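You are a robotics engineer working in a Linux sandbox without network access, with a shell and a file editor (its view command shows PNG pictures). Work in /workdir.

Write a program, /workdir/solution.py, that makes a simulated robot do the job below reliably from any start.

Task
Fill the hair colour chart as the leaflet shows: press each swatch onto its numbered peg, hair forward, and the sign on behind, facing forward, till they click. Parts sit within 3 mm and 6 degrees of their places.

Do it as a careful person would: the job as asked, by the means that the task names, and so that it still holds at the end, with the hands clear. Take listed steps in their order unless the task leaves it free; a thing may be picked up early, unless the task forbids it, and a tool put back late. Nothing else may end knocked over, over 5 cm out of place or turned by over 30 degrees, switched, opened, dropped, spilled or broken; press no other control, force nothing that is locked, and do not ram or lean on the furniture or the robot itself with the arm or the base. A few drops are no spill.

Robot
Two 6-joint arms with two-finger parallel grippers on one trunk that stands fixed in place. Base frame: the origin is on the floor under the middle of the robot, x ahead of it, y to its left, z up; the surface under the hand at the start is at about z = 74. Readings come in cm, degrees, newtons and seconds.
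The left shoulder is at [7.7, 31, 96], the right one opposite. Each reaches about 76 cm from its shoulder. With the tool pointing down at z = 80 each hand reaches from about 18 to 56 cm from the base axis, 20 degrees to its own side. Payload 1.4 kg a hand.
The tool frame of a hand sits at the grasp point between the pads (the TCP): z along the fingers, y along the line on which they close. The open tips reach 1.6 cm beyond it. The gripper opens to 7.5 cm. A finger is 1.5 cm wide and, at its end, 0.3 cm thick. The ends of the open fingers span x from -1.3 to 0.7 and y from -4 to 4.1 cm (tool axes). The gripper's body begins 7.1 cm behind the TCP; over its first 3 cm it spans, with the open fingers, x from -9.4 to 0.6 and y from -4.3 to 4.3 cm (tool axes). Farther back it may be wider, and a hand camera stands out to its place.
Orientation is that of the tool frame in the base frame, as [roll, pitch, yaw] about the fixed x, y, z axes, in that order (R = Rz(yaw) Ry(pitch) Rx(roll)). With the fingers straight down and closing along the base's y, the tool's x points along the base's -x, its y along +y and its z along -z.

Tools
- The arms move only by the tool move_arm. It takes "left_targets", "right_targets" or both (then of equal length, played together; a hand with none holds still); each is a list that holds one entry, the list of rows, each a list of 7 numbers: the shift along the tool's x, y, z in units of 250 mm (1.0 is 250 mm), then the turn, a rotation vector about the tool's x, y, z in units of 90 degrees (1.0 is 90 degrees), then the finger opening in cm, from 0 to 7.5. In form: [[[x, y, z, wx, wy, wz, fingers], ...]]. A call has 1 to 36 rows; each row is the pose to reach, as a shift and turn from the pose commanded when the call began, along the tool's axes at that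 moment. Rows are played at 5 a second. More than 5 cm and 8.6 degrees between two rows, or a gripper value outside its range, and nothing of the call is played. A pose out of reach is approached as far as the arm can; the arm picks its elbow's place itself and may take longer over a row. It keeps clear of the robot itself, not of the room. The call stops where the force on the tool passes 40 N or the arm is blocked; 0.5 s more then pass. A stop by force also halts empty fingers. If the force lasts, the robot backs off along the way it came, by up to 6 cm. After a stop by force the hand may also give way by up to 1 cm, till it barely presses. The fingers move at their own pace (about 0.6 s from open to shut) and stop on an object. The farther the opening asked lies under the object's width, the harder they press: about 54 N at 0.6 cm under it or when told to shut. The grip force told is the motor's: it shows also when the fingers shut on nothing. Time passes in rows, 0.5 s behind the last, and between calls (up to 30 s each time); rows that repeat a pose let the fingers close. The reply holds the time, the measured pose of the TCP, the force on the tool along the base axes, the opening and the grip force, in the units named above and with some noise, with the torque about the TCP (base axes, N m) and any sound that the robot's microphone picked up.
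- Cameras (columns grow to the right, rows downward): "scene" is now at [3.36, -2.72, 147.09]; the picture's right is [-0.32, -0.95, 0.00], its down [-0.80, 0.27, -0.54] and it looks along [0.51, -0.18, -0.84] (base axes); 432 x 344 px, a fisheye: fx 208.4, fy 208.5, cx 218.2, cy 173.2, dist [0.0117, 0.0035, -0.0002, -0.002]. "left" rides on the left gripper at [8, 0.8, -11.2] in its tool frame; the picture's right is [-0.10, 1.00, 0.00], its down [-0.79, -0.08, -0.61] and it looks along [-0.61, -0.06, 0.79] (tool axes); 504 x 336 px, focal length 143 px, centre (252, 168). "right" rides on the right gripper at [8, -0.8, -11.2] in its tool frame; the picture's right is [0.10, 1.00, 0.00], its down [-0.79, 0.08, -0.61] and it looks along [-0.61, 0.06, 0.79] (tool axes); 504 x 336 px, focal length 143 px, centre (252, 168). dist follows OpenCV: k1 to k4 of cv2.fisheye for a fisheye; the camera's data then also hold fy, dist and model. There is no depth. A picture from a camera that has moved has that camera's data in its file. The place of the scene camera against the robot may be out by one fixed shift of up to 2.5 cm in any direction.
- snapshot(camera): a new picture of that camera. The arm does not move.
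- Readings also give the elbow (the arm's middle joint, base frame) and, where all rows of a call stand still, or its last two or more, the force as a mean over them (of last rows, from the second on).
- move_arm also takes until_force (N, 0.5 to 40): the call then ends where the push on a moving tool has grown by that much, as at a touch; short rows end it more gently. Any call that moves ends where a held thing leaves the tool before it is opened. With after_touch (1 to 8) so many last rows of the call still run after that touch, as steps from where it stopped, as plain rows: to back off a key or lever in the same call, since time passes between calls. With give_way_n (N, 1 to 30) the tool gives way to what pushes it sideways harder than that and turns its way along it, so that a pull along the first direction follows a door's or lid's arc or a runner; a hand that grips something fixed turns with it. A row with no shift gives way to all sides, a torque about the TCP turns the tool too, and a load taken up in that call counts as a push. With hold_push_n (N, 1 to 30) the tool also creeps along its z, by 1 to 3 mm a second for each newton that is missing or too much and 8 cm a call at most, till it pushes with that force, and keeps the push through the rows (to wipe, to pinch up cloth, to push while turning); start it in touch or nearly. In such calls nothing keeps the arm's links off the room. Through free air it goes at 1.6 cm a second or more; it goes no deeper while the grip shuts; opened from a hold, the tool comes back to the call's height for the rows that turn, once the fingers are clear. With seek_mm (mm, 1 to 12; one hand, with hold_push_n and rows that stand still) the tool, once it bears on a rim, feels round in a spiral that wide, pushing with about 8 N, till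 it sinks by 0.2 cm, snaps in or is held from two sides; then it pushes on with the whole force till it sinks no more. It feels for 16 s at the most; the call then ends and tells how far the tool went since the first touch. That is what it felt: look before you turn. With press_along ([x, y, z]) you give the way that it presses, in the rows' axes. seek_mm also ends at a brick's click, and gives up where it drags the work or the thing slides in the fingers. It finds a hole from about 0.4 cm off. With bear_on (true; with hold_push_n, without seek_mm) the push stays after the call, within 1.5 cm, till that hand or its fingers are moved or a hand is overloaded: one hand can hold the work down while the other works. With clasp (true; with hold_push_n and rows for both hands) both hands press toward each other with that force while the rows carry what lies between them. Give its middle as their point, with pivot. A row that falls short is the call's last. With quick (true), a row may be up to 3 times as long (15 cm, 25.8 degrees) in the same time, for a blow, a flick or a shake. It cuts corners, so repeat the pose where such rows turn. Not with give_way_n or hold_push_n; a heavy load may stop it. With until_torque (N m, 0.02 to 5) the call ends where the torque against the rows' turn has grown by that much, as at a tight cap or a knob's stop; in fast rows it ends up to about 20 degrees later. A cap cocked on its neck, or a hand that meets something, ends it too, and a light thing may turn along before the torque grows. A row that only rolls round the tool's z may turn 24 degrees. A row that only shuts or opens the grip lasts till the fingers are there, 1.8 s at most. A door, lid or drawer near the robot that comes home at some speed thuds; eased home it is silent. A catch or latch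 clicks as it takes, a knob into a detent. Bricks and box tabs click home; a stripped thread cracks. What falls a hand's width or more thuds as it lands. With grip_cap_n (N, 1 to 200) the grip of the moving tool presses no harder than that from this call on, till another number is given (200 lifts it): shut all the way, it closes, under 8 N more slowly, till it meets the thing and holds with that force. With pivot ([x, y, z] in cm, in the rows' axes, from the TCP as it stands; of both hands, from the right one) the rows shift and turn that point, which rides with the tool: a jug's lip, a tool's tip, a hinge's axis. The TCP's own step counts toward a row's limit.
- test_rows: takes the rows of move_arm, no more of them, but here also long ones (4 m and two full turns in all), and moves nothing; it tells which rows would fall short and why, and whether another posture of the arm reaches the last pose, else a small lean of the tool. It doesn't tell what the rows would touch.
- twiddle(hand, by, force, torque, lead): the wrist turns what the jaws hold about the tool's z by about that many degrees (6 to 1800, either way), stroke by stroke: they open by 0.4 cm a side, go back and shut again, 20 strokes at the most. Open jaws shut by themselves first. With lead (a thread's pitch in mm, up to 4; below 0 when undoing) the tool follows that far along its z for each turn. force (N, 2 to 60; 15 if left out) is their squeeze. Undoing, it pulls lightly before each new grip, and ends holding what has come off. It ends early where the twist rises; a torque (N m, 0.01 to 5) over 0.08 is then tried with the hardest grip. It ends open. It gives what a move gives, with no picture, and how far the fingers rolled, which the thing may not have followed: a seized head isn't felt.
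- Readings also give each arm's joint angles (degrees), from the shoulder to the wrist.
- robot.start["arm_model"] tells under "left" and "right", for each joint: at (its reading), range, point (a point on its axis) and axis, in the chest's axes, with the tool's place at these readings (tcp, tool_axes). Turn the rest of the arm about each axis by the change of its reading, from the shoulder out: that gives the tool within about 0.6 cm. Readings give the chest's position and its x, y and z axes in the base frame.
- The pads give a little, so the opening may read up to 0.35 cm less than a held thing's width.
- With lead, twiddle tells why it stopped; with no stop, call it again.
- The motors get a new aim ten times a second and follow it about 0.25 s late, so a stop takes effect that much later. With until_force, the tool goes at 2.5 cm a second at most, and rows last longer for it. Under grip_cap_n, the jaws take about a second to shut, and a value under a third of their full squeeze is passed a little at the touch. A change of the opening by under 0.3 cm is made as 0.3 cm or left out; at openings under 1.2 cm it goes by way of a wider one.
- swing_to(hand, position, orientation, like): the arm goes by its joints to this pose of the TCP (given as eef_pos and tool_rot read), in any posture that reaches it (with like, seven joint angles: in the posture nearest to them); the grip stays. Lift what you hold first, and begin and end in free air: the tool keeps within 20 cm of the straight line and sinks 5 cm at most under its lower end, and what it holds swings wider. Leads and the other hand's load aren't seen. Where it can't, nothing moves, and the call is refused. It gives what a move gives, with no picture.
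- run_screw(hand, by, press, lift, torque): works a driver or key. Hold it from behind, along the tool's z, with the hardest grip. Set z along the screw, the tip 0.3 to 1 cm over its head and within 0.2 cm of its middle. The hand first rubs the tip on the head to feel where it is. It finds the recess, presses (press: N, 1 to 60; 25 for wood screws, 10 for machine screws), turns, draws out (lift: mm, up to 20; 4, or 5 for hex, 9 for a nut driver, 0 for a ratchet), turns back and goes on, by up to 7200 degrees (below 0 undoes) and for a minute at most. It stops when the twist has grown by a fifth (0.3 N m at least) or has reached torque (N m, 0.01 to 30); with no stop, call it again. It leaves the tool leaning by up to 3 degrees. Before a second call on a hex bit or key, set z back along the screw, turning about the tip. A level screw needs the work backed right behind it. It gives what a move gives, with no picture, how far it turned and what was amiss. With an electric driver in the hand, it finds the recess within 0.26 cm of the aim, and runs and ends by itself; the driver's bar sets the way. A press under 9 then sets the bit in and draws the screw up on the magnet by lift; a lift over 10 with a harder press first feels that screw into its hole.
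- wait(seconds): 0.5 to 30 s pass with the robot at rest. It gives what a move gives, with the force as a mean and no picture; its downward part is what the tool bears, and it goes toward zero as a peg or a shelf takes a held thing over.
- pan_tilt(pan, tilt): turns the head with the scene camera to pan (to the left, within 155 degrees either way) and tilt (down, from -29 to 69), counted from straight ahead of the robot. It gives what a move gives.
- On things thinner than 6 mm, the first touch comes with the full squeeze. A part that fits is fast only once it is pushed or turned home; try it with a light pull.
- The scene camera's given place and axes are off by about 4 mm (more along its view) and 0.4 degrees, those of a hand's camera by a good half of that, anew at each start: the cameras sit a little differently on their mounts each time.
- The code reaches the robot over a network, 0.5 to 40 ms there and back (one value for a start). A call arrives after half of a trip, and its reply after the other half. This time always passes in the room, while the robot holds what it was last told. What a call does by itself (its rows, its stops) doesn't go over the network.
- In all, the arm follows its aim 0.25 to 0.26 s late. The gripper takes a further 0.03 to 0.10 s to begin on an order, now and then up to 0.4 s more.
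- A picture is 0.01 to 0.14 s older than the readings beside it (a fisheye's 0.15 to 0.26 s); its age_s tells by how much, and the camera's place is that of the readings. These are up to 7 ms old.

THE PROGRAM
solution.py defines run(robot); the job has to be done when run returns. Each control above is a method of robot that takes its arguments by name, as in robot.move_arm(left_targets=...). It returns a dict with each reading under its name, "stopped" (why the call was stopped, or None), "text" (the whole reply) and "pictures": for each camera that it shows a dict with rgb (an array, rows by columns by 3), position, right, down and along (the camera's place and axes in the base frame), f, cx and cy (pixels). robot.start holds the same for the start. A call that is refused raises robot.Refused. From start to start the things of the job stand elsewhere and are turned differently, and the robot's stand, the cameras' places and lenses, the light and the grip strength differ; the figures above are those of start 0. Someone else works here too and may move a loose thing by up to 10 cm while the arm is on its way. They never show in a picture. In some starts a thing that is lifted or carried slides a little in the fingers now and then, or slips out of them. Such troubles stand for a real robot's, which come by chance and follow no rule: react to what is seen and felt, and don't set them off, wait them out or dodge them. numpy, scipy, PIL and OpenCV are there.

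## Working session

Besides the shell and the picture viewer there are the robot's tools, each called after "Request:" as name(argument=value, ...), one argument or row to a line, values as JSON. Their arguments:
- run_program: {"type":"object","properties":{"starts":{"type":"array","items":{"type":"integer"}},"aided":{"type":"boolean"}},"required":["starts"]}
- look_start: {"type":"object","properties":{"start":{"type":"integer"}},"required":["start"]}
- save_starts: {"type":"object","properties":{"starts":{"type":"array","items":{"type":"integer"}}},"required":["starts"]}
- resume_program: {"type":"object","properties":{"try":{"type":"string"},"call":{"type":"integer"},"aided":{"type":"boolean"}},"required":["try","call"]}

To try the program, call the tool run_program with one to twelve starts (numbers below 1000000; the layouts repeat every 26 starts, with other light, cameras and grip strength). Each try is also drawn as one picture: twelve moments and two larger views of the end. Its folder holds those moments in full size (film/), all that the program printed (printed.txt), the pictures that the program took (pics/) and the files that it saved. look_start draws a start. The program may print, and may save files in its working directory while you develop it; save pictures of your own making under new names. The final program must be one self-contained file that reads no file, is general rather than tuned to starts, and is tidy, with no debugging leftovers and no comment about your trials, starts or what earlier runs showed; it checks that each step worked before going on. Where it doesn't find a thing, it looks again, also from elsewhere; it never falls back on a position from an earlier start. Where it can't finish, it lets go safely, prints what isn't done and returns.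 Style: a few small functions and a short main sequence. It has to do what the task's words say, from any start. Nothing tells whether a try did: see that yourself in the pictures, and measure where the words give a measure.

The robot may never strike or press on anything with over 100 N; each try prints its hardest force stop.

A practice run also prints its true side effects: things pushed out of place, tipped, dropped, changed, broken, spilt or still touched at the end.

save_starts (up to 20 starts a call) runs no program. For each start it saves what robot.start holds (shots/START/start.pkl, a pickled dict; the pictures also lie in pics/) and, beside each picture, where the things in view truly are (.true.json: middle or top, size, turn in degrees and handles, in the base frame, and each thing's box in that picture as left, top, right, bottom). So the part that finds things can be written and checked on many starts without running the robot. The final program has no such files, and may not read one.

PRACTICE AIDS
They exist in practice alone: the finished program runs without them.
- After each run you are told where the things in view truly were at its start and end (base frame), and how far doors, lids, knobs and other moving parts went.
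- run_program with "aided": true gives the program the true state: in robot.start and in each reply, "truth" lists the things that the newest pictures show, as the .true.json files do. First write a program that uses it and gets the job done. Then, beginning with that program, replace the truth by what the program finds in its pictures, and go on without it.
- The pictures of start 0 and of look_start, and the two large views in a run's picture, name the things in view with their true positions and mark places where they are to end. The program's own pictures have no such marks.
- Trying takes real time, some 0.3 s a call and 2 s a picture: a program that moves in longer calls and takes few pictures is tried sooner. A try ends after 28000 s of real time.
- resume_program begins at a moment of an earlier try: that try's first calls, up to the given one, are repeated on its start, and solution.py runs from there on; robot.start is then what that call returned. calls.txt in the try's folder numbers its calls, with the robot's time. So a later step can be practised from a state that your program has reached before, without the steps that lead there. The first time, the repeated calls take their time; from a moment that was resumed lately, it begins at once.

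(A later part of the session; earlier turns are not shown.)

```bash
cd /workdir/dev; cat p4_survey.py p5_table.py p6_plan.py
```

```text
# ---------------------------------------------------------------- finding things by their colours

TABLE_COLOUR, WHITE, CLIP_COLOUR = (105, 125, 140), (184, 189, 185), (150, 156, 155)
SIGN_DARK, SIGN_FACE = (26, 29, 34), (58, 50, 57)
HAIR_COLOURS = dict(zip(SWATCHES, (
    (38, 42, 45), (64, 50, 44), (122, 69, 48), (130, 105, 54), (155, 155, 132), (90, 98, 104),
    (104, 38, 43), (152, 92, 115), (68, 50, 98), (42, 58, 113), (36, 100, 102), (58, 95, 48))))
CELL = 0.25
MAP_POINTS = np.dstack(np.meshgrid(np.arange(95, 15, -CELL), np.arange(62, -62, -CELL), indexing="ij"))


def map_cells(points):
    """Column and row of points on the map of the table."""
    return (MAP_POINTS[0, 0] - points[..., :2])[..., ::-1] / CELL


def shade(rgb):
    """Colour coordinates in which light and shadow count less than hue."""
    return np.log(np.asarray(rgb, np.float32) + 15) @ np.float32([[0.7, -0.4, 0.15], [-0.7, -0.4, 0.15], [0, 0.8, 0.15]])


def unlike(a, b):
    """From 0 for equal shades to 1 for quite different ones."""
    d = np.square(a - b).sum(-1)
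    return d / (d + 0.15 ** 2)


def from_above(picture, drop):
    """The head camera's fisheye picture, redrawn as a pinhole view straight down."""
    lens = at(z=-drop) @ camera_pose(picture)
    x, y, z = lens[:3, 3]
    ahead, left = np.moveaxis(MAP_POINTS, -1, 0)
    rays = carry(inv(lens), np.dstack([ahead, left, 0 * left + TABLE_Z]))
    off_axis = np.linalg.norm(rays[..., :2], axis=-1, keepdims=True)
    angle = np.arctan2(off_axis, rays[..., 2:])
    angle = angle * np.polyval([*picture["dist"][::-1], 1], angle ** 2)
    pixels = rays[..., :2] / off_axis * angle * (picture["f"], picture["fy"]) + (picture["cx"] - 0.5, picture["cy"] - 0.5)
    column, row = map_cells(np.array([x, y])) + 0.5
    redrawn = {"rgb": sample(np.asarray(picture["rgb"], np.float32), pixels), "f": (z - TABLE_Z) / CELL, "cx": column, "cy": row}
    return View(redrawn, at(x, y, z, -90) @ pose((180, 0, 0)))


def even_shades(view):
    """The view's shades with the camera's tint and the fall of light taken out by the table's colour."""
    shades, table = shade(view.rgb), shade(TABLE_COLOUR)
    u, v = np.meshgrid(*(np.linspace(-1, 1, n, dtype=np.float32) for n in view.grey.shape[::-1]))
    terms = np.dstack([u ** 0, u, v, u * u, u * v, v * v])
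    some, seen = terms[::6, ::6][view.hidden[::6, ::6] == 0], shades[::6, ::6][view.hidden[::6, ::6] == 0] - table
    trust = np.exp(-np.square(seen / 0.2).sum(-1))
    for stiffness, width in ((1e4, 0.1), (1e4, 0.06), (3, 0.05), (0.3, 0.04), (0.3, 0.04)):
        weighted = some.T * trust
        drift = np.linalg.solve(weighted @ some + np.diag([1e-3] + [stiffness] * 5), weighted @ seen)
        trust = np.exp(-np.square((seen - some @ drift) / width).sum(-1))
    return shades - terms @ drift.astype(np.float32)


def box_patches(foot, size, colours, pitch):
    """Rows of point (3), normal times area (3) and shade (3); colours go -x, +x, -y, +y, -z, +z."""
    counts = np.maximum(np.round(np.divide(size, pitch)), 1)
    rows = []
    for (axis, sign), colour in zip(itertools.product(range(3), (-1, 1)), colours):
        points = grid(*([sign / 2] if a == axis else (np.arange(n) + 0.5) / n - 0.5 for a, n in enumerate(counts)))
        normal = np.eye(3)[axis] * sign * np.prod(size) / size[axis] / len(points)
        rows += [[*((point + (0, 0, 0.5)) * size + foot), *normal, *shade(colour)] for point in points]
    return np.array(rows)


def patches(name):
    if name == SIGN:
        return np.vstack([box_patches((0, 0, 0), SIGN_FOOT, [SIGN_DARK] * 6, 2),
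                          box_patches((0, 0, SIGN_FOOT[2]), SIGN_PANEL, [WHITE, WHITE, SIGN_FACE] + [WHITE] * 3, 2)])
    hair = [[x * width + HAIR_SWEEP[name] * (-y - 0.9), y, 1.1, 0, 0, 0.8, *shade(HAIR_COLOURS[name])] for x in (-1, 1)
            for y, width in ((-1.8, 0.3), (-2.6, 0.45), (-3.4, 0.6), (-4.2, 0.6), (-5, 0.5), (-5.7, 0.3))]
    return np.vstack([box_patches((0, 0, 0), CLIP_SIZE, [CLIP_COLOUR] * 6, (0.9, 0.9, 1.8)), hair])


class Colours:
    """A view's colours, set against those of the table, the board and the seated swatches."""

    def __init__(self, view, table):
        self.view, shades = view, even_shades(view)
        on_board = view.covered([carry(table.board, corners((0, 0, 0), (*BOARD_SIZE[:2], 0)))])[..., None] > 0
        self.oddness = unlike(shades, np.where(on_board, shade(WHITE), shade(TABLE_COLOUR)))
        for name in set(table.filled) - {SIGN}:
            hair = view.covered([carry(table.place(name), hair_hull(name))], 3) > 0
            self.oddness[hair] = np.minimum(self.oddness[hair], unlike(shades[hair], shade(HAIR_COLOURS[name])))
        self.layers = np.dstack([shades, self.oddness])

    def likeness(self, name, poses):
        """How much better the part at each pose explains the picture than its absence does (at best 1)."""
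        model, scores = patches(name), []
        for chunk in np.array_split(poses, 1 + len(poses) * len(model) // 200000):
            rays = carry(inv(chunk), [self.view.camera[:3, 3]]) - model[:, :3]
            area = np.maximum((rays * model[:, 3:6]).sum(-1), 0) / np.linalg.norm(rays, axis=-1)
            pixels = self.view.project(chunk, model[:, :3])
            seen = sample(self.layers, pixels)
            gain = (seen[..., 3] - unlike(seen[..., :3], model[:, 6:])) * self.view.shows(pixels)
            scores.append((gain * area).sum(-1) / area.sum(-1))
        return np.concatenate(scores)

    def refine(self, name, T, searches):
        """The likeliest pose near T and its likeness; each search is a shift, a turn and a number of steps."""
        for search in searches:
            poses = around(T, *search)
            scores = self.likeness(name, poses)
            T = poses[np.argmax(scores)]
        return T, scores.max()

    def hair_name(self, name, T):
        """The swatch whose colour is nearest to that of the hair lying as this one would at T."""
        seen = np.median(sample(self.layers, self.view.project(T, patches(name)[-12:, :3]))[:, :3], axis=0)
        return min(SWATCHES, key=lambda other: unlike(seen, shade(HAIR_COLOURS[other])))


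# ---------------------------------------------------------------- what lies where

HEAD_VIEWS = ((0, 55), (14, 50), (-14, 50))
SIGN_POSTURES = pose([(0, 0, 0), (100, 0, 0), (-100, 0, 0)], [(0, 0, 0), (0, 0, 1.4), (0, 0, 1.4)])      # upright, face down, face up


def disk(diameter):
    return cv2.getStructuringElement(cv2.MORPH_ELLIPSE, (round(diameter / CELL) | 1,) * 2)


def clearance(heights, points):
    """How far the lowest of each set of points lies above a height map."""
    column, row = np.moveaxis(np.clip(np.round(map_cells(points)), 0, np.subtract(heights.shape[::-1], 1)).astype(int), -1, 0)
    return (points[..., 2] - heights[row, column]).min(-1)


class Table:
    """The poses of the board and the loose parts, and the room that other things take."""

    def __init__(self):
        self.board, self.parts, self.filled = None, {}, []
        self.postures = dict.fromkeys(PLACES, UPRIGHT)
        self.home, self.pulls = None, 0         # where the board stood at first, and how often it was drawn nearer
        self.head_drop, self.stale = None, True
        self.foreign = np.zeros(MAP_POINTS.shape[:2], bool)

    def place(self, name):
        return self.board @ at(*PLACES[name])

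    def board_hull(self):
        return carry(self.board, corners((0, 0, -BOARD_SIZE[2]), BOARD_SIZE))

    def hulls(self, but=()):
        poses = {**self.parts, **{name: self.place(name) for name in self.filled}}
        return [hull for name, T in poses.items() if name not in but for hull in part_hulls(name, T)]

    def heights(self, but=None, board=True):
        """A height map; foreign things at the back (the leaflet) count as rising steeply."""
        depth = cv2.distanceTransform(np.uint8(self.foreign & (MAP_POINTS[..., 0] > 60)), cv2.DIST_L2, 3) * CELL
        heights, hulls = np.float32(TABLE_Z + np.minimum(3 * depth, 27)), self.hulls([but])
        if board and self.board is not None:
            pegs = [corners(peg, np.multiply(PEG_SIZE, (1, 1, 2))) for peg in (*PLACES.values(), *SIGN_PEGS) if peg != PLACES[SIGN]]
            hulls += [self.board_hull(), *carry(self.board, pegs)]
        for hull in sorted(hulls, key=lambda hull: hull[:, 2].max()):
            cv2.fillConvexPoly(heights, cv2.convexHull(np.round(map_cells(hull)).astype(np.int32)), float(hull[:, 2].max()))
        return heights

    def survey(self, picture, wanted):
        """Update the board's and the wanted parts' poses from a picture of the head camera."""
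        if self.head_drop is None:      # the board's size tells how high the camera truly is
            self.head_drop = self.find_board(from_above(picture, 0), 1.5)[2, 3] - BOARD_Z
        view = from_above(picture, self.head_drop)
        self.board = levelled(self.find_board(view, 0.01), BOARD_Z)
        self.home, self.stale = self.board if self.home is None else self.home, False
        colours = Colours(view, self)
        known, postures, self.parts = self.parts, dict(self.postures), {}
        if SIGN in wanted:
            self.mask_foreign(colours, 11)
            self.find_sign(colours)
        self.mask_foreign(colours, 5.5)
        self.find_swatches(colours, [name for name in wanted if name != SIGN])
        for name, T in self.parts.items():
            if name in known and np.less(gap(known[name], T), (1.0, 15)).all():
                self.parts[name], self.postures[name] = known[name], postures[name]

    def find_board(self, view, height_spread):
        x, y, yaw = grid(np.arange(26, 70), np.arange(-30, 31), np.arange(0, 180, 4)).T
        poses, outline = at(x, y, BOARD_Z, yaw), box_edges((0, 0, 0), (*BOARD_SIZE[:2], 0), None, -1, 4, 1, (2, 1))
        ways = poses[np.argmax(view.edge_scores(poses, outline, 3))] @ at(yaw=np.array([0, 180]))
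        if self.filled:
            ways = [min(ways, key=lambda T: gap(T, self.board)[1])]
        fits = [view.fit(T, board_edges(view.eye(T), self.filled), (0.01, 0.01, 3, 1, 1, height_spread),
                         reaches=(5, 4, 3, 2, 2)) for T in ways]
        fit = max(fits, key=lambda fit: fit.share)
        if fit.share < 0.5:
            raise Setback("the board is not in sight")
        return fit.pose

    def mask_foreign(self, colours, width):
        """Mask the parts known so far, and all unknown things wider than this."""
        view = colours.view
        odd = cv2.morphologyEx(np.uint8(colours.oddness > 0.4), cv2.MORPH_CLOSE, disk(0.7))
        foreign = cv2.morphologyEx(odd & ~view.covered(self.hulls() + [self.board_hull()], 7), cv2.MORPH_OPEN, disk(width))
        view.hidden, self.foreign = view.covered(self.hulls(but=self.filled), 5) | cv2.dilate(foreign, disk(0.7)), foreign > 0

    def odd_spots(self, colours, pitch):
        """Points of the table or board where the picture shows something else."""
        view, step = colours.view, round(pitch / CELL)
        points = np.dstack([MAP_POINTS, np.full(MAP_POINTS.shape[:2], TABLE_Z + 1)])[::step, ::step]
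        pixels = view.project(np.eye(4), points)
        points = points[(sample(colours.oddness, pixels) > 0.2) & view.shows(pixels) & (points[..., 0] > 20) & (np.abs(points[..., 1]) < 57)]
        on_board = (np.abs(carry(inv(self.board), points)[:, :2]) < np.divide(BOARD_SIZE[:2], 2)).all(1)
        return np.c_[points[:, :2], np.where(on_board, BOARD_Z, TABLE_Z)]

    def find_sign(self, colours):
        spots = self.odd_spots(colours, 1.5)
        poses = at(*spots.T[..., None], np.arange(0, 360, 15)).reshape(-1, 4, 4)
        best = [poses[np.argmax(colours.likeness(SIGN, poses @ posture))] @ posture for posture in SIGN_POSTURES]
        found = [colours.refine(SIGN, T, ((1.5, 12, 3), (0.5, 4, 3))) for T in best]
        posture = int(np.argmax(np.subtract([score for _, score in found], (0, 0.1, 0.1))))     # from here, lying may look like standing
        if found[posture][1] > 0.25:
            self.parts[SIGN], self.postures[SIGN] = found[posture][0], posture

    def find_swatches(self, colours, names):
        """Give each name its likeliest spot, the surest first; the board's print can deceive."""
        middles = at(*self.odd_spots(colours, 0.75).T[..., None], np.arange(0, 360, 15)).reshape(-1, 4, 4)
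        poses = middles @ at(y=3)
        scores = np.array([colours.likeness(name, poses) - 0.15 * (poses[:, 2, 3] > TABLE_Z) for name in names])
        while scores.size and scores.max() > 0.08:
            index, best = np.unravel_index(np.argmax(scores), scores.shape)
            name = names[index]
            T = self.parts[name] = colours.refine(name, poses[best], ((0.6, 12, 3),))[0]
            self.postures[name] = STRANDED if T[2, 3] > TABLE_Z else UPRIGHT
            taken = carry(T, [(0, y, 0) for y in (0, -2, -4, -5.5)])[:, None, :2]
            scores[index] = -1
            for ends in (middles, poses):
                scores[:, np.linalg.norm(ends[:, :2, 3] - taken, axis=-1).min(0) < 1.7] = -1


# ---------------------------------------------------------------- choosing grasps
# A grasp is the tool's pose in a part's frame. Tilting the hand about its closing line gives reach.
# For taking up only, it may also lean or be skewed: the part then turns into line with the pads.

DOWN = pose((0, 180, 0))
Grip = namedtuple("Grip", "along flip tilt lean skew side", defaults=(0, 0, 0))       # side: of a fallen sign, the upper one
SWATCH_GRIPS = [Grip(0, flip, tilt) for flip in (0, 180) for tilt in (-25, -15, -5, 5, 15, 25, 30, 35, 40)]
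SIGN_GRIPS = [Grip(along, flip, tilt) for along in (-6, -2.5, 0, 2.5, 6) for flip in (0, 180) for tilt in (-20, 0, 15, 30)]
SWATCH_SLANTS = [(lean, skew) for lean in span(24, 8) for skew in span(20, 10)]
SIGN_SLANTS = [(lean, 0) for lean in span(60, 5) if abs(lean) not in (5, 10)]
OPENING = {False: 4.4, True: 2.6}       # on the way to a swatch, to the sign
WIDTH = {False: CLIP_SIZE[0], True: SIGN_PANEL[1]}
PINCH_HEIGHT = {False: 1.1, True: SIGN_HEIGHT - 1.5}
TRUNK_CLEARANCE = 19.5                  # the gripper stays this far ahead of the base
STAGING_SPOTS = at(*grid(np.arange(27, 57, 3), span(42, 3), [TABLE_Z], np.arange(0, 360, 30)).T)
# A fallen swatch stood on the tip of its hair, leaning so that it comes down the right way up.
TOPPLING = {posture: at(0, HAIR_END, 0.9) @ pose((lean, 0, 0)) @ pose((0, roll, 0)) @ at(0, -HAIR_END, -0.9)
            for posture, lean, roll in ((ON_SIDE, 65, 90), (UPSIDE_DOWN, 70 + HAIR_DROOP, 180))}


def attitude(grip, yaw):
    return at(yaw=yaw + grip.skew) @ pose((grip.lean, 0, 0)) @ at(yaw=grip.flip) @ pose((0, -grip.tilt, 0)) @ DOWN


def hook(grip, tipped):
    """Tool pose and opening with the far pad over the top edge of the sign, which has tipped that far."""
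    side, slant = np.sign(grip.lean), np.radians(abs(grip.lean) - tipped)
    overhang = min(1.8, 2.6 / (np.tan(slant) + 1e-6))
    opening = SIGN_PANEL[1] / np.cos(slant) + overhang * np.tan(slant) + 0.8
    heel = at(grip.along, -side * SIGN_FOOT[1] / 2) @ pose((side * tipped, 0, 0))
    edge = carry(heel, (0, side * (SIGN_FOOT[1] + SIGN_PANEL[1]) / 2, SIGN_HEIGHT))
    tips = edge + carry(pose((grip.lean, 0, 0)), (0, side * (0.15 - opening / 2), -overhang))
    return at(*tips) @ attitude(grip, 0) @ at(z=-1.6), opening


def grasp(name, grip):
    """Tool pose and opening with which the hand arrives at a part."""
    if grip.side:
        depth = 0.8 + 0.6 * np.tan(np.radians(abs(grip.lean))) - 0.006 * abs(grip.tilt)
        foot = at(grip.along, grip.side * (SIGN_FOOT[1] / 2 - depth), SIGN_FOOT[2] / 2) @ pose((-90 * grip.side, 0, 0))
        return foot @ attitude(grip, 0) @ at(z=-1.6), SIGN_FOOT[2] + 1.8
    if name == SIGN and grip.lean:
        return hook(grip, 0)
    if name == SIGN:
        return at(grip.along, 0, SIGN_HEIGHT - 2.4) @ attitude(grip, 0) @ at(z=-1.6), OPENING[True]
    R = attitude(grip, 90)
    lowest = carry(R, grid((-0.55, 0.6), (-2, 2), [1.6]))[:, 2].min()
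    x, y, _ = carry(R, (-0.1, 0, 1))
    sweep = HAIR_SWEEP[name] * (-grip.along - 0.9) if grip.along else 0
    return at(sweep - x, grip.along - y, (0.2 if grip.lean else 0.45) - lowest) @ R, OPENING[False]


def gripper_points(opening):
    """Points on the fingers, the gripper's body and its camera, in the tool frame."""
    fingers = [(x, side * (opening / 2 + y), z) for side in (-1, 1) for far, thick, z in
               ((-0.55, 0.3, 1.6), (-1.7, 0.55, 0), (-2.8, 0.85, -1.5), (-4.3, 1.7, -3.5)) for x in (far, 0.6) for y in (0, thick)]
    return np.vstack([fingers, grid((-9.4, -4.4, 0.6), (-4.5, 0, 4.5), [-7.1]), grid([-9.4, 0.6], (-5.5, 5.5), [-10]),
                      grid([9.7], span(3, 1.5), [-9.9]), grid([6.3, 11], (-3, 3), [-12.5]), grid([-4.4], (-4, 4), (-16, -21))])


def part_points(name):
    """Points all over a part's underside."""
    if name == SIGN:
        return grid(span(8.5, 1.06), (-1.1, 1.1), [0])
    return np.vstack([grid(span(1.3, 1.3), (-0.9, 0.9), [0]), hair_hull(name)[::2]])


def effort(arm, tools, opening, heights, spare=1.5):
    """A cost for each tool pose: it grows near joint limits and obstacles, and is infinite beyond."""
    margin = joint_margin(arm.joints_for(tools))
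    costs, reached = np.full(margin.shape, np.inf), margin > spare
    points = carry(tools[reached], gripper_points(opening))
    room = np.minimum(clearance(heights, points), points[..., 0].min(-1) - TRUNK_CLEARANCE)
    costs[reached] = np.where(room > -1.8, 0.8 * np.clip(1 - margin[reached] / 12, 0, 1) + 2 * np.clip(0.15 - room, 0, 2), np.inf)
    return costs


def awkwardness(name, grip):
    return 0.5 * ((grip.tilt - 5) / 35) ** 2 + 0.01 * grip.along ** 2 + abs(grip.skew) / 25 + abs(grip.lean) / (30 if name == SIGN else 16)


def seating_effort(arm, name, places, grasps, heights):
    """Cost of pressing a part home with each grasp; the sign must be held between its pegs."""
    tools = places[..., None, :, :] @ grasps
    costs = sum(effort(arm, at(z=z) @ tools, WIDTH[name == SIGN] + 0.9, heights) for z in (0, 1.4)) / 2
    tilt, reach = np.degrees(np.arccos(-grasps[:, 2, 2])), np.linalg.norm((tools - arm.home)[..., :2, 3], axis=-1)
    weakness = 0.8 * (tilt / 40) ** 3 + 0.1 * np.clip(reach - 54, 0, None)
    return np.where(np.abs(carry(grasps, [(0, 0, 1.6)])[:, 0, 0]) < 3.2, costs + weakness, np.inf)


class Route:
    """The cheapest ways for one part to its place, if need be by way of free spots on the table.

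    For a fallen swatch they end where it is turned over.
    """

    def __init__(self, arms, table, name, posture=UPRIGHT):
        self.arms, self.name, self.posture = arms, name, posture
        self.place, self.heights = table.place(name), table.heights(but=name)
        self.grips = SIGN_GRIPS if name == SIGN else SWATCH_GRIPS
        self.grasps = np.array([grasp(name, grip)[0] for grip in self.grips])
        taken = cv2.dilate(np.uint8((self.heights > TABLE_Z) | table.foreign), disk(3.5 if posture == UPRIGHT else 8))
        self.spots = STAGING_SPOTS[clearance(TABLE_Z + taken, carry(STAGING_SPOTS, part_points(name))) > -0.5]
        self.unease = np.tile([awkwardness(name, grip) for grip in self.grips], len(arms))
        handling = np.hstack([self.handling_effort(arm, self.spots, self.grasps) for arm in arms])
        self.from_hand = last = np.hstack([self.last_effort(arm, self.grasps) for arm in arms])
        for _ in range(3):
            self.from_spot = 1.2 + (handling + self.unease + self.from_hand).min(1)
            self.from_hand = np.minimum(last, (handling + self.from_spot[:, None]).min(0, initial=np.inf))

    def handling_effort(self, arm, poses, grasps, spare=9):
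        return effort(arm, poses[:, None] @ grasps, OPENING[self.name == SIGN], self.heights, spare)

    def toppling_effort(self, arm, grasps):
        """For each spot and grasp: the cost of standing the swatch on its hair so that it falls there."""
        landing = self.handling_effort(arm, self.spots, self.grasps).min(1) + 0.02 * np.abs(self.spots[:, 0, 3] - 38)
        return landing[:, None] + self.handling_effort(arm, self.spots @ TOPPLING[self.posture], grasps, spare=3)

    def last_effort(self, arm, grasps):
        if self.posture in TOPPLING:
            return self.toppling_effort(arm, grasps).min(0, initial=np.inf)
        return seating_effort(arm, self.name, self.place, grasps, self.heights)

    def first_grasp(self, T):
        """The arm and grip with which to take the part from T."""
        slants, best = SIGN_SLANTS if self.name == SIGN else SWATCH_SLANTS, (np.inf, None, None)
        for (arm, grip), onward in zip(itertools.product(self.arms, self.grips), self.from_hand):
            if onward < best[0]:
                grips = [grip._replace(lean=lean, skew=skew) for lean, skew in slants]
                tools, openings = zip(*(grasp(self.name, grip) for grip in grips))
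                costs = onward + effort(arm, T @ np.array(tools), min(openings), self.heights) + [awkwardness(self.name, g) for g in grips]
                best = min(best, (costs.min(), arm, grips[np.argmin(costs)]), key=lambda option: option[0])
        if best[1] is None:
            raise Setback(f"no grasp brings the {self.name} to its place")
        return best[1:]

    def next_spot(self, arm, must_rest=False):
        """Where to set down what the arm holds, or None if it can go straight to the route's end."""
        grasps = inv(arm.held)[None]
        way = np.linalg.norm(self.spots[:, :2, 3] - self.place[:2, 3], axis=1)
        costs = self.handling_effort(arm, self.spots, grasps)[:, 0] + np.minimum(self.from_spot, 50) + 0.004 * way
        last = np.inf if must_rest else self.last_effort(arm, grasps)[0]
        if min(last, costs.min()) == np.inf:
            raise Setback(f"there is no room for the {self.name}")
        return None if last < costs.min() + 0.5 else self.spots[np.argmin(costs)]

    def toppling_spot(self, arm):
        return self.spots[np.argmin(self.toppling_effort(arm, inv(arm.held)[None]))]

    def meeting(self, giver):
        """Where one arm holds the fallen sign upright in the air, and the arm and grip that take it over."""
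        poses = at(z=10) @ STAGING_SPOTS
        taking = np.hstack([self.handling_effort(arm, poses, self.grasps) + 50 * (arm is giver) for arm in self.arms])
        giving = self.handling_effort(giver, poses, inv(giver.held)[None], spare=3)
        crossing = 1 + SIDES[giver.side] * (poses @ inv(giver.held))[:, 1:2, 2]        # it should point away from its own side
        costs = giving + 2 * crossing + 0.03 * np.abs(poses[:, 1:2, 3]) + taking + 2 * self.unease + self.from_hand
        if costs.min() > 50:
            raise Setback("the hands cannot meet to right the sign")
        spot, arm, grip = np.unravel_index(np.argmin(costs), (len(poses), len(self.arms), len(self.grips)))
        return poses[spot], self.arms[arm], self.grips[grip]


def rescue_grasp(arms, table, name):
    """The arm and grip with which to take the fallen sign by its foot, or a stranded swatch by its hair."""
    T, heights = table.parts[name], table.heights(but=name)
    side = np.sign(T[2, 1]) * (name == SIGN)
    holds = grid(span(6, 2), -side * np.arange(0, 41, 10), [0]) if side else grid((-2.8, -3.6, -4.4), span(16, 8), span(20, 10))
    grips = [grip._replace(along=along, lean=lean, skew=skew, side=side) for grip in SWATCH_GRIPS for along, lean, skew in holds]
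    tools, openings = zip(*(grasp(name, grip) for grip in grips))
    unease = [awkwardness(name, grip) + abs(grip.along * side) / 4 for grip in grips]
    costs = np.array([effort(arm, T @ np.array(tools), openings[0], heights) + unease for arm in arms])
    if costs.min() == np.inf:
        raise Setback(f"the fallen {name} is out of reach")
    return arms[costs.argmin() // len(grips)], grips[costs.argmin() % len(grips)]


def board_shift(arms, table, names):
    """The least shift of the board that brings these parts' places well within reach."""
    shifts = grid(np.arange(0, -16, -1), span(8, 1))
    boards, bare = at(*shifts.T) @ table.board, np.full(table.foreign.shape, TABLE_Z)
    costs = 0.25 * np.linalg.norm(shifts, axis=1) + (1 + 3 * table.pulls) * shifts.any(1)
    costs += np.clip(np.abs(shifts @ table.board[:2, :2]).min(1) - 2.5, 0, None)       # it is pushed back square to an edge
    for name in names:
        grasps = np.array([grasp(name, grip)[0] for grip in (SIGN_GRIPS if name == SIGN else SWATCH_GRIPS)])
        efforts = np.hstack([seating_effort(arm, name, boards @ at(*PLACES[name]), grasps, bare) for arm in arms]).min(1)
        costs += 4 * np.clip(efforts - 0.5, 0, 10)
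    loose = np.vstack([carry(T, part_points(name)) for name, T in table.parts.items()] + [np.zeros((1, 3))])
    intrusion = (np.divide(BOARD_SIZE[:2], 2) + 0.3 - np.abs(carry(inv(boards), loose)[..., :2])).min(-1).max(-1)
    overhang = 20 - carry(boards, corners((0, 0, 0), BOARD_SIZE))[..., 0].min(-1)
    return shifts[np.argmin(costs + 2 * np.clip(intrusion, 0, 3) + 2 * np.clip(overhang, 0, None))]
```

```bash
cd /workdir/dev; cat p7_skills.py
```

```text
# ---------------------------------------------------------------- moving about and looking

def travel(arm, table, T, opening=None):
    """Go to T by the joints, drawing the hand up and back wherever it would come near something."""
    heights = cv2.dilate(table.heights(but=arm.load), disk(3))
    load = np.vstack([carry(arm.held, part_points(arm.load)), *part_hulls(arm.load, arm.held)]) if arm.load else np.zeros((1, 3))
    points = np.vstack([gripper_points(max(arm.opening, opening or 0)), load])
    goal = arm.joints_for(arm.within_reach(T))
    easing = np.sin(np.linspace(0, np.pi / 2, 2 + int(np.abs(goal - arm.q).max() / 4))[1:])
    tools = np.array([arm.true_pose(arm.q + (goal - arm.q) * part) for part in easing])
    inward = (arm.home - tools)[:, :3, 3] * (1, 1, 0)
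    retreat = 0.4 * inward / np.linalg.norm(inward, axis=1, keepdims=True) + (0, 0, 0.8)
    options = pose(shift=retreat[:, None] * np.arange(25)[:, None]) @ tools[:, None]
    from_ends = np.linalg.norm((carry(tools, load)[:, None] - carry(np.array([arm.tool, tools[-1]]), load))[..., :2], axis=-1)
    room = 1.5 + np.minimum(from_ends.max(2).min(1), 4.5) * bool(arm.load)      # a load may droop in the fingers
    needed = np.argmax(np.minimum(clearance(heights, carry(options, points)), room[:, None]), axis=1)
    index = np.arange(len(tools))
    lifts = (needed - np.maximum(2 * np.abs(index - index[:, None]) - 2, 0)).max(1)
    arm.glide([np.clip(arm.joints_for(T), JOINT_LOW - 1, JOINT_HIGH + 1) for T in options[index, lifts]], opening)


def park(arms, table):
    for arm in arms:
        if not arm.parked:
            side = SIDES[arm.side]
            travel(arm, table, at(24, 48 * side, 96, 45 * side) @ DOWN)
            arm.rest()
            arm.parked = True


def see_board(arm, table, view):
    """The board's pose as this view shows it; the table's entry follows."""
    seated = [name for name in table.filled if name != SIGN]
    view = view.without(table.hulls([arm.load, *seated]) + (part_hulls(arm.load, arm.tool @ arm.held) if arm.load else []))
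    edges, poses = board_edges(view.eye(table.board), table.filled), around(table.board, 0.9, 2, 3)
    start = poses[np.argmax(view.edge_scores(poses, edges, 1.5))]
    fit = view.fit(table.board, edges, (0.4, 0.4, 2, 0.5, 0.5, 0.25), start, (4, 3, 2, 1.5))
    if fit.share < 0.6 or fit.count < 30:
        raise Setback("the board is not where it was")
    table.board = levelled(fit.pose, BOARD_Z)
    return fit.pose


def along_table(T, spread):
    """A fit's spread, given along the table's axes, in the frame T."""
    return np.sqrt(np.square(np.reshape(spread, (2, 3))) @ np.square(T[:3, :3])).ravel()


def fit_part(view, name, T, posture):
    edges, poses = part_edges(name, view.eye(T), posture), around(T, 2.5, 8, 8) if name == SIGN else around(T, 1.5, 24, 6)
    start = poses[np.argmax(view.edge_scores(poses, edges, 1.2))]
    return view.fit(T, edges, along_table(T, (0.5, 0.5, 10, 1, 1, 0.15)), start)


def shows_socket(view, T):
    """Whether the clip's upper face bears the dark slot instead of a number."""
    points = grid(span(1, 0.1), span(0.6, 0.1), [CLIP_SIZE[2]])
    slot = (np.abs(points[:, :2]) < (0.75, 0.35)).all(1)
    return np.corrcoef(sample(view.grey, view.project(T, drooped(points))), slot)[0, 1] < -0.72


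def find_swatch(view, table, name):
    """Posture and pose of a loose swatch: its colours tell roughly where it is, its clip's edges exactly."""
    T, near = table.parts[name], copy.copy(view)
    near.hidden = view.hidden | 1 - view.covered([carry(T, corners((0, 0, 0), (22, 22, 0)))], 15)
    colours = Colours(near, table)
    T, score = colours.refine(name, T, ((3, 30, 6), (0.5, 6, 3)))
    if table.postures[name] != STRANDED:
        fits = [fit_part(view, name, T, posture) for posture in (UPRIGHT, ON_SIDE, UPSIDE_DOWN)]
        if fits[UPSIDE_DOWN].share > 0.65 and shows_socket(view, fits[UPSIDE_DOWN].pose):
            return UPSIDE_DOWN, fits[UPSIDE_DOWN].pose
        if score > 0.1 and fits[ON_SIDE].share > max(fits[UPRIGHT].share + 0.1, 0.8):
            return ON_SIDE, fits[ON_SIDE].pose
        if score > 0.1 and fits[UPRIGHT].share > 0.65:
            if colours.hair_name(name, T) != name:
                raise Setback(f"another swatch lies where the {name} was")
            return UPRIGHT, fits[UPRIGHT].pose
    if score < 0.1:
        raise Setback(f"the {name} is not where it was")
    return STRANDED, T


def find_sign(view, table):
    guesses = table.parts[SIGN] @ inv(SIGN_POSTURES[table.postures[SIGN]]) @ SIGN_POSTURES
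    fits = [fit_part(view, SIGN, T, posture) for posture, T in enumerate(guesses)]
    posture = int(np.argmax(np.add([fit.share for fit in fits], (0.1, 0, 0))))
    if fits[posture].share < 0.65:
        raise Setback("the sign is not where it was")
    return posture, fits[posture].pose


def find_part(view, table, name):
    """Search the hand camera's view for a loose part near where it was last seen; the table's entries follow."""
    table.postures[name], table.parts[name] = find_sign(view, table) if name == SIGN else find_swatch(view, table, name)


def check_part(view, name, T, posture):
    """A closer look at a part just found; in the hand's shadow the earlier pose may be the better one."""
    fit = view.fit(T, part_edges(name, view.eye(T), posture), along_table(T, (0.3, 0.3, 2, 0.2, 0.2, 0.1)))
    if fit.share < 0.45:
        raise Setback(f"the {name} has been moved")
    return fit.pose if fit.share > 0.8 else T


def holds(arm):
    """Whether the fingers stand as far apart as the part in them is wide."""
    if arm.posture == STRANDED:
        return 0.7 < arm.opening < 3.2
    if arm.load == SIGN and arm.posture != UPRIGHT:
        return 1.4 < arm.opening < 2.4
    return abs(arm.opening - (CLIP_SIZE[2] if arm.posture == ON_SIDE else WIDTH[arm.load == SIGN])) < 0.35


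def has_slid(arm, view):
    """Whether the held clip shows elsewhere than it did when the fingers closed."""
    x, y, width, height = cv2.boundingRect(view.covered([carry(arm.tool @ arm.held, corners((0, 0, 0.1), (1.9, 1.6, 1.6)))]))
    then, now = (np.log(v.grey + 15) - cv2.GaussianBlur(np.log(v.grey + 15), (0, 0), 2) for v in (arm.as_taken, view))
    match = cv2.matchTemplate(now[y - 14:y + height + 14, x:x + width], then[y:y + height, x:x + width], cv2.TM_CCOEFF_NORMED)
    return max(match.max(), 0.35) > match[12:17].max() + 0.1


def see_load(arm, view):
    """Check that the part is still in the hand; it is no longer trusted once it has slid."""
    if not holds(arm):
        raise Setback(f"the {arm.load} is not in the hand")
    if arm.load == SIGN:
        T = arm.tool @ arm.held
        firm, loose = (view.fit(T, part_edges(SIGN, view.eye(T)), spread, reaches=(5, 4, 3, 2, 1.5))
                       for spread in ((0.3, 1, 0.3, 0.3, 0.05, 0.03), (0.3, 5, 0.3, 0.5, 0.05, 0.5)))
        turned = gap(T, loose.pose)[1]
        fit = loose if turned > 2.5 else firm
        slid = fit.share < 0.6 or turned > 8
        arm.held = arm.held if slid else inv(arm.tool) @ fit.pose
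    else:
        slid = has_slid(arm, view)
    if slid and arm.slides < 2:        # shadows can feign a slide, so not for ever
        arm.trusted, arm.slides = False, arm.slides + 1


def calibration_poses(arm, table, count):
    """Joint positions, as unlike each other as can be, from which the hand camera sees the board."""
    x, y, z, yaw, lean, tilt = np.random.default_rng(0).uniform((28, -10, 81, -130, -12, -15), (62, 40, 87, 130, 12, 40), (6000, 6)).T
    tools = at(x, y * SIDES[arm.side], z, yaw) @ pose(np.c_[lean, -tilt, 0 * x]) @ DOWN
    right, down, depth = carry(inv(tools @ arm.mount), [table.board[:3, 3]])[:, 0].T
    good = (depth > 13) & (depth < 28) & (np.abs(right) < 0.9 * depth) & (np.abs(down / depth + 0.35) < 0.35)
    q = arm.joints_for(tools[good & (effort(arm, tools, 7.5, cv2.dilate(table.heights(), disk(10)) + 2, spare=4) < 0.6)])
    chosen = [q[0]]
    while len(chosen) < count:
        chosen.append(q[np.argmax(np.linalg.norm((q - np.array(chosen)[:, None]) * (1.5, 1, 0.7, 1, 1, 0.6), axis=2).min(0))])
    return chosen


def calibrate(arm, table):
    """Learn where the hand truly is by looking at the board from many postures."""
    todo, sightings, misfits = calibration_poses(arm, table, 10), [], []
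    fingers_found, board = False, table.board
    while todo:
        travel(arm, table, arm.true_pose(todo.pop(np.argmin([np.abs(q - arm.q).max() for q in todo]))), 7.5)
        fingers_found = fingers_found or arm.find_fingers()
        view, spread = arm.look(), (5, 5, 5, 4, 4, 3)
        edges = board_edges(view.eye(board), table.filled)
        poses = view.camera @ pose(grid(span(10, 1), span(10, 1), span(6, 3))) @ inv(view.camera) @ board
        fit = view.fit(board, edges, spread, poses[np.argmax(view.edge_scores(poses, edges[::3], 2))], (8, 6, 4, 3, 2))
        fit = view.fit(fit.pose, board_edges(view.eye(fit.pose), table.filled), spread)
        if fingers_found and fit.share > 0.75 and fit.count > 150:
            sightings.append((arm.q, arm.lag, board @ inv(fit.pose) @ arm.tool))
            misfits = arm.calibrate(sightings)
    if len(misfits) < 6 or np.sort(misfits)[-2] > 0.35:
        raise Setback(f"the {arm.side} arm's views of the board do not agree")


# ---------------------------------------------------------------- handling the parts

def in_line(held):
    """A part's pose in the tool frame once the pads have turned and centred it."""
    across = np.argmax(np.abs(held[1, :3]))
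    axis = held[:3, across]
    turn, centre = np.cross(axis, (0, np.sign(axis[1]), 0)), carry(held, (0, 0, PINCH_HEIGHT[across == 1]))
    sine = np.linalg.norm(turn) + 1e-9
    return pose(turn / sine * np.degrees(np.arcsin(sine)), centre * (1, 0, 1)) @ at(*-centre) @ held


def tip_into_hand(arm, T, grip):
    """Draw the far sign's top towards the robot till it lies along the fingers; returns its new pose."""
    for tipped in np.linspace(0, abs(grip.lean), 5)[1:]:
        tool, opening = hook(grip, tipped)
        arm.straight(T @ tool, opening)
    arm.straight(T @ tool @ at(z=0.6))
    return T @ tool @ at(z=0.6) @ inv(grasp(SIGN, grip._replace(lean=0))[0])


def approach(arm, table, name, T, tool):
    """Lower the open fingers round a part, looking once more on the way; returns the part's pose."""
    posture = table.postures[name]
    arm.straight(arm.within_reach(at(z=3.5) @ T @ tool))
    if posture == STRANDED:     # the fingers stay above pegs, and may come to rest on seated swatches
        room = clearance(cv2.dilate(table.heights(but=name), disk(1)), carry(T @ tool, gripper_points(3.4)))
        T = at(z=max(-0.5 - room, 0)) @ T
    else:
        T = check_part(arm.look(), name, T, posture)
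    arm.settle(arm.within_reach(at(z=1.7 if name != SIGN and posture == UPRIGHT else 2.8) @ T @ tool), 0.25)
    if arm.settle(T @ tool, 0.25, 2 if posture == STRANDED else 4) > 0.55 and posture != STRANDED:
        raise Setback(f"the fingers do not get to the {name}")
    return T


def pick(arm, table, name, grip):
    """Close the fingers on a part; tells False if the closer look shows that it needs another grasp."""
    (tool, opening), posture = grasp(name, grip), table.postures[name]
    travel(arm, table, at(z=7) @ table.parts[name] @ tool, opening)
    find_part(arm.look(), table, name)
    if table.postures[name] != posture or joint_margin(arm.joints_for(table.parts[name] @ tool)) < -2:
        return False
    T = approach(arm, table, name, table.parts[name], tool)
    hooked = name == SIGN and posture == UPRIGHT and grip.lean != 0
    if hooked:
        T = tip_into_hand(arm, T, grip)
    arm.set_grip(0)
    arm.load, arm.held, arm.posture, arm.clicks = name, in_line(inv(arm.tool) @ T), posture, 0
    if name != SIGN and not holds(arm):
        arm.posture = STRANDED
    if not holds(arm):
        raise Setback(f"the fingers missed the {name}")
    arm.as_taken, arm.trusted = arm.look(), not hooked and arm.posture != STRANDED
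    return True


def let_go(arm):
    is_sign, arm.load = arm.load == SIGN, None
    arm.set_grip(WIDTH[is_sign] + 1.0)
    arm.rise(4.5 if is_sign else 3.5)


def topple(arm, table, spot):
    """Stand a fallen swatch on its hair, a little past upright, and let it tip over."""
    tool = spot @ TOPPLING[arm.posture] @ inv(arm.held)
    travel(arm, table, at(z=3) @ tool)
    arm.settle(tool, 0.3, 2)
    table.parts.pop(arm.load, None)
    arm.load = None
    arm.set_grip(7.5)
    arm.rise(6)


def hand_over(giver, table, T, taker, grip):
    """Hold the fallen sign upright in the air and take its panel with the other hand."""
    travel(giver, table, T @ inv(giver.held))
    giver.settle(T @ inv(giver.held), 0.3, 2)
    if not holds(giver):
        raise Setback("the sign is not in the hand")
    table.parts[SIGN], table.postures[SIGN] = giver.tool @ giver.held, UPRIGHT
    if not pick(taker, table, SIGN, grip):
        raise Setback("the sign has turned in the hand")
    giver.load = None
    giver.set_grip(SIGN_FOOT[2] + 1.5)
    giver.straight(giver.tool @ at(z=-4))
    taker.rise(3.5)
    park([giver], table)


def set_down(arm, table, spot):
    name, tool = arm.load, spot @ inv(arm.held)
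    travel(arm, table, at(z=3.5) @ tool)
    arm.straight(at(z=1) @ tool)
    arm.glide([arm.joints_to(at(z=z) @ tool) for z in (0.7, 0.4, 0.15, -0.1)])
    if arm.posture == STRANDED:
        table.parts.pop(name, None)
    else:
        table.parts[name], table.postures[name] = levelled(arm.tool @ arm.held, TABLE_Z), arm.posture
    let_go(arm)


def see_place(arm, table):
    view = arm.look()
    see_load(arm, view)
    return see_board(arm, table, view) @ at(*PLACES[arm.load])


def height_over(arm, place):
    return (inv(place) @ arm.tool @ arm.held)[2, 3]


def drop_onto_peg(arm, place):
    """Lower the part, circling lightly if it bears on the peg; tells whether it went down over it."""
    def path(points):
        return [arm.joints_to(place @ at(*point) @ inv(arm.held)) for point in points]

    arm.glide(path([(0, 0, z) for z in (1.2, 0.9, 0.5, 0.1)]))
    for radius in (0.5, 0.8):
        if height_over(arm, place) > 0.3 and not arm.clicks:
            turn = np.linspace(0, 8 * np.pi, 34)
            reach = radius * np.sin(turn / 8)
            arm.glide(path(np.c_[reach * np.cos(turn), reach * np.sin(turn), 0 * turn + 0.2]))
    return height_over(arm, place) < PEG_TOP - 0.3


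def pressing_force(q, newtons, slack):
    """A downward force, slanted just enough that the soft arm's aim need not lead it too far."""
    give, down = jacobian(q) @ yielding(q), np.array([0, 0, -newtons])
    forces = down + np.outer(np.linspace(0, 1, 21), [*np.linalg.lstsq(give[:, :2], -give @ down, rcond=None)[0], 0])
    return forces[np.argmin(np.maximum(np.linalg.norm(forces @ give.T, axis=1), slack + 0.25 * np.linalg.norm(forces, axis=1)))]


def press(arm, place):
    """Push harder and harder until the part clicks, and again with more slant if the arm is stopped."""
    q = arm.joints_for(at(z=-height_over(arm, place)) @ arm.tool)
    for slack in (5.5, 3):
        with contextlib.suppress(Setback):
            for newtons in (7, 13, 18, 22, 26, 29, 32):
                if not arm.clicks:
                    arm.glide([q], lead=yielding(q) @ pressing_force(q, newtons, slack))
            break
    arm.play([arm.q])


def seat(arm, table):
    """Bring the part over its peg and press it on; one that does not click has to be grasped anew."""
    travel(arm, table, at(z=3.5) @ table.place(arm.load) @ inv(arm.held))
    place = see_place(arm, table)
    for nudge in (0, 0, 0.2, -0.2):
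        if arm.trusted and not arm.clicks:
            arm.trusted = arm.settle(place @ at(0, nudge, 1.6) @ inv(arm.held), 0.2) < 1.2
            place = see_place(arm, table)
        if arm.trusted and not arm.clicks:
            if drop_onto_peg(arm, place @ at(0, nudge)):
                press(arm, place)
            if not arm.clicks:
                arm.rise(1.2)
    arm.trusted = False


def leave_seated(arm, table):
    table.filled.append(arm.load)
    table.parts.pop(arm.load, None)
    arm.slides = 0
    let_go(arm)


# ---------------------------------------------------------------- sliding the board

def best_hold(arms, table, handles, grips, opening):
    """The arm and tool pose for the best of the handles (start, end, extra cost)."""
    heights, options = table.heights(board=False), []
    for arm, (start, end, extra), grip in itertools.product(arms, handles, grips):
        tool = grasp(None, grip)[0]
        cost = sum(effort(arm, (T @ tool)[None], opening, room, spare=4)[0] for T, room in ((start, heights), (end, 0 * heights)))
        options.append((cost + extra + awkwardness(None, grip), arm, start @ tool))
    cost, arm, tool = min(options, key=lambda option: option[0])
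    if cost == np.inf:
        raise Setback("the board is out of reach")
    return arm, tool


def slide_board(arms, table, way, length, lift):
    """Move the tools along the table with just the force that the board needs, easing its weight."""
    starts, table.stale = [arm.tool for arm in arms], True
    newtons, done = 4.0, np.zeros(len(arms))
    with contextlib.suppress(Setback):
        while done.mean() < length - 0.4 and newtons < 18:
            before = done
            for arm, start, ahead in zip(arms, starts, done - done.mean()):
                q = arm.joints_for(at(*way * min(before.mean() + 1.5, length)) @ start)
                arm.glide([q], lead=yielding(q) @ np.r_[way, lift] * (newtons - ahead))
            done = np.array([(arm.tool - start)[:2, 3] @ way for arm, start in zip(arms, starts)])
            newtons += 1.0 * (done.mean() < before.mean() + 0.5)
    for arm in arms:
        arm.play([arm.q])
    table.board = at(*way * done.mean()) @ table.board


def pull_board(arms, table, shift):
    """Draw the board nearer by a free peg that lies ahead of its middle."""
    way = shift / np.linalg.norm(shift)
    pegs = [table.board @ at(*peg) @ at(z=-0.3) for peg in [PLACES[name] for name in SWATCHES if name not in table.filled] + [*SIGN_PEGS]]
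    leads = [(peg - table.board)[:2, 3] for peg in pegs]
    handles = [(peg, at(*shift + way) @ peg, 0.4 * abs(lead @ (way[1], -way[0])) - 0.1 * lead @ way) for peg, lead in zip(pegs, leads)]
    arm, tool = best_hold(arms, table, handles, SWATCH_GRIPS, 3)
    park([other for other in arms if other is not arm], table)
    travel(arm, table, at(z=4) @ tool, 3)
    hold = inv(table.board) @ tool
    tool = see_board(arm, table, arm.look()) @ hold
    arm.settle(at(z=1.2) @ tool, 0.2)
    arm.settle(tool, 0.15, 2)
    arm.set_grip(0)
    if abs(arm.opening - PEG_SIZE[0]) > 0.3:
        raise Setback("the fingers missed the peg")
    slide_board([arm], table, way, np.linalg.norm(shift) + 1, 0.4)
    arm.set_grip(3)
    arm.rise(4)


def push_board_back(arms, table):
    """Push the board to where it stood, with a hand at each end of its near edge: one alone is too weak."""
    facing = round(-yaw_of(table.board) / 90)
    depth, width = BOARD_SIZE[:2][::(-1) ** abs(facing)]
    edge = table.board @ at(yaw=90 * facing) @ at(-depth / 2 - 0.5, 0, -BOARD_SIZE[2])
    way = edge[:2, 0]
    length = (table.home - table.board)[:2, 3] @ way + 1.8
    if length < 3:
        raise Setback("the board has gone sideways")
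    for arm in arms:
        side = SIDES[arm.side]
        end = edge @ at(y=side * (width / 2 - 2))
        grips = [grip._replace(lean=lean) for grip in SWATCH_GRIPS for lean in (-12, 0, 12)]
        leaning_apart = [grip for grip in grips if grasp(None, grip)[0][1, 2] * side < -0.2]
        tool = at(*-1.2 * way) @ best_hold([arm], table, [(end, end @ at(length), 0)], leaning_apart, 0)[1]
        travel(arm, table, at(z=4) @ tool, 0)
        arm.straight(at(z=2) @ tool)
        if arm.settle(tool, 0.2, 2) > 0.8:
            raise Setback("the fingers do not get to the board's edge")
    slide_board(arms, table, way, length, 0.2)
    for arm in arms:
        arm.straight(at(*-way, 4) @ arm.tool)
```

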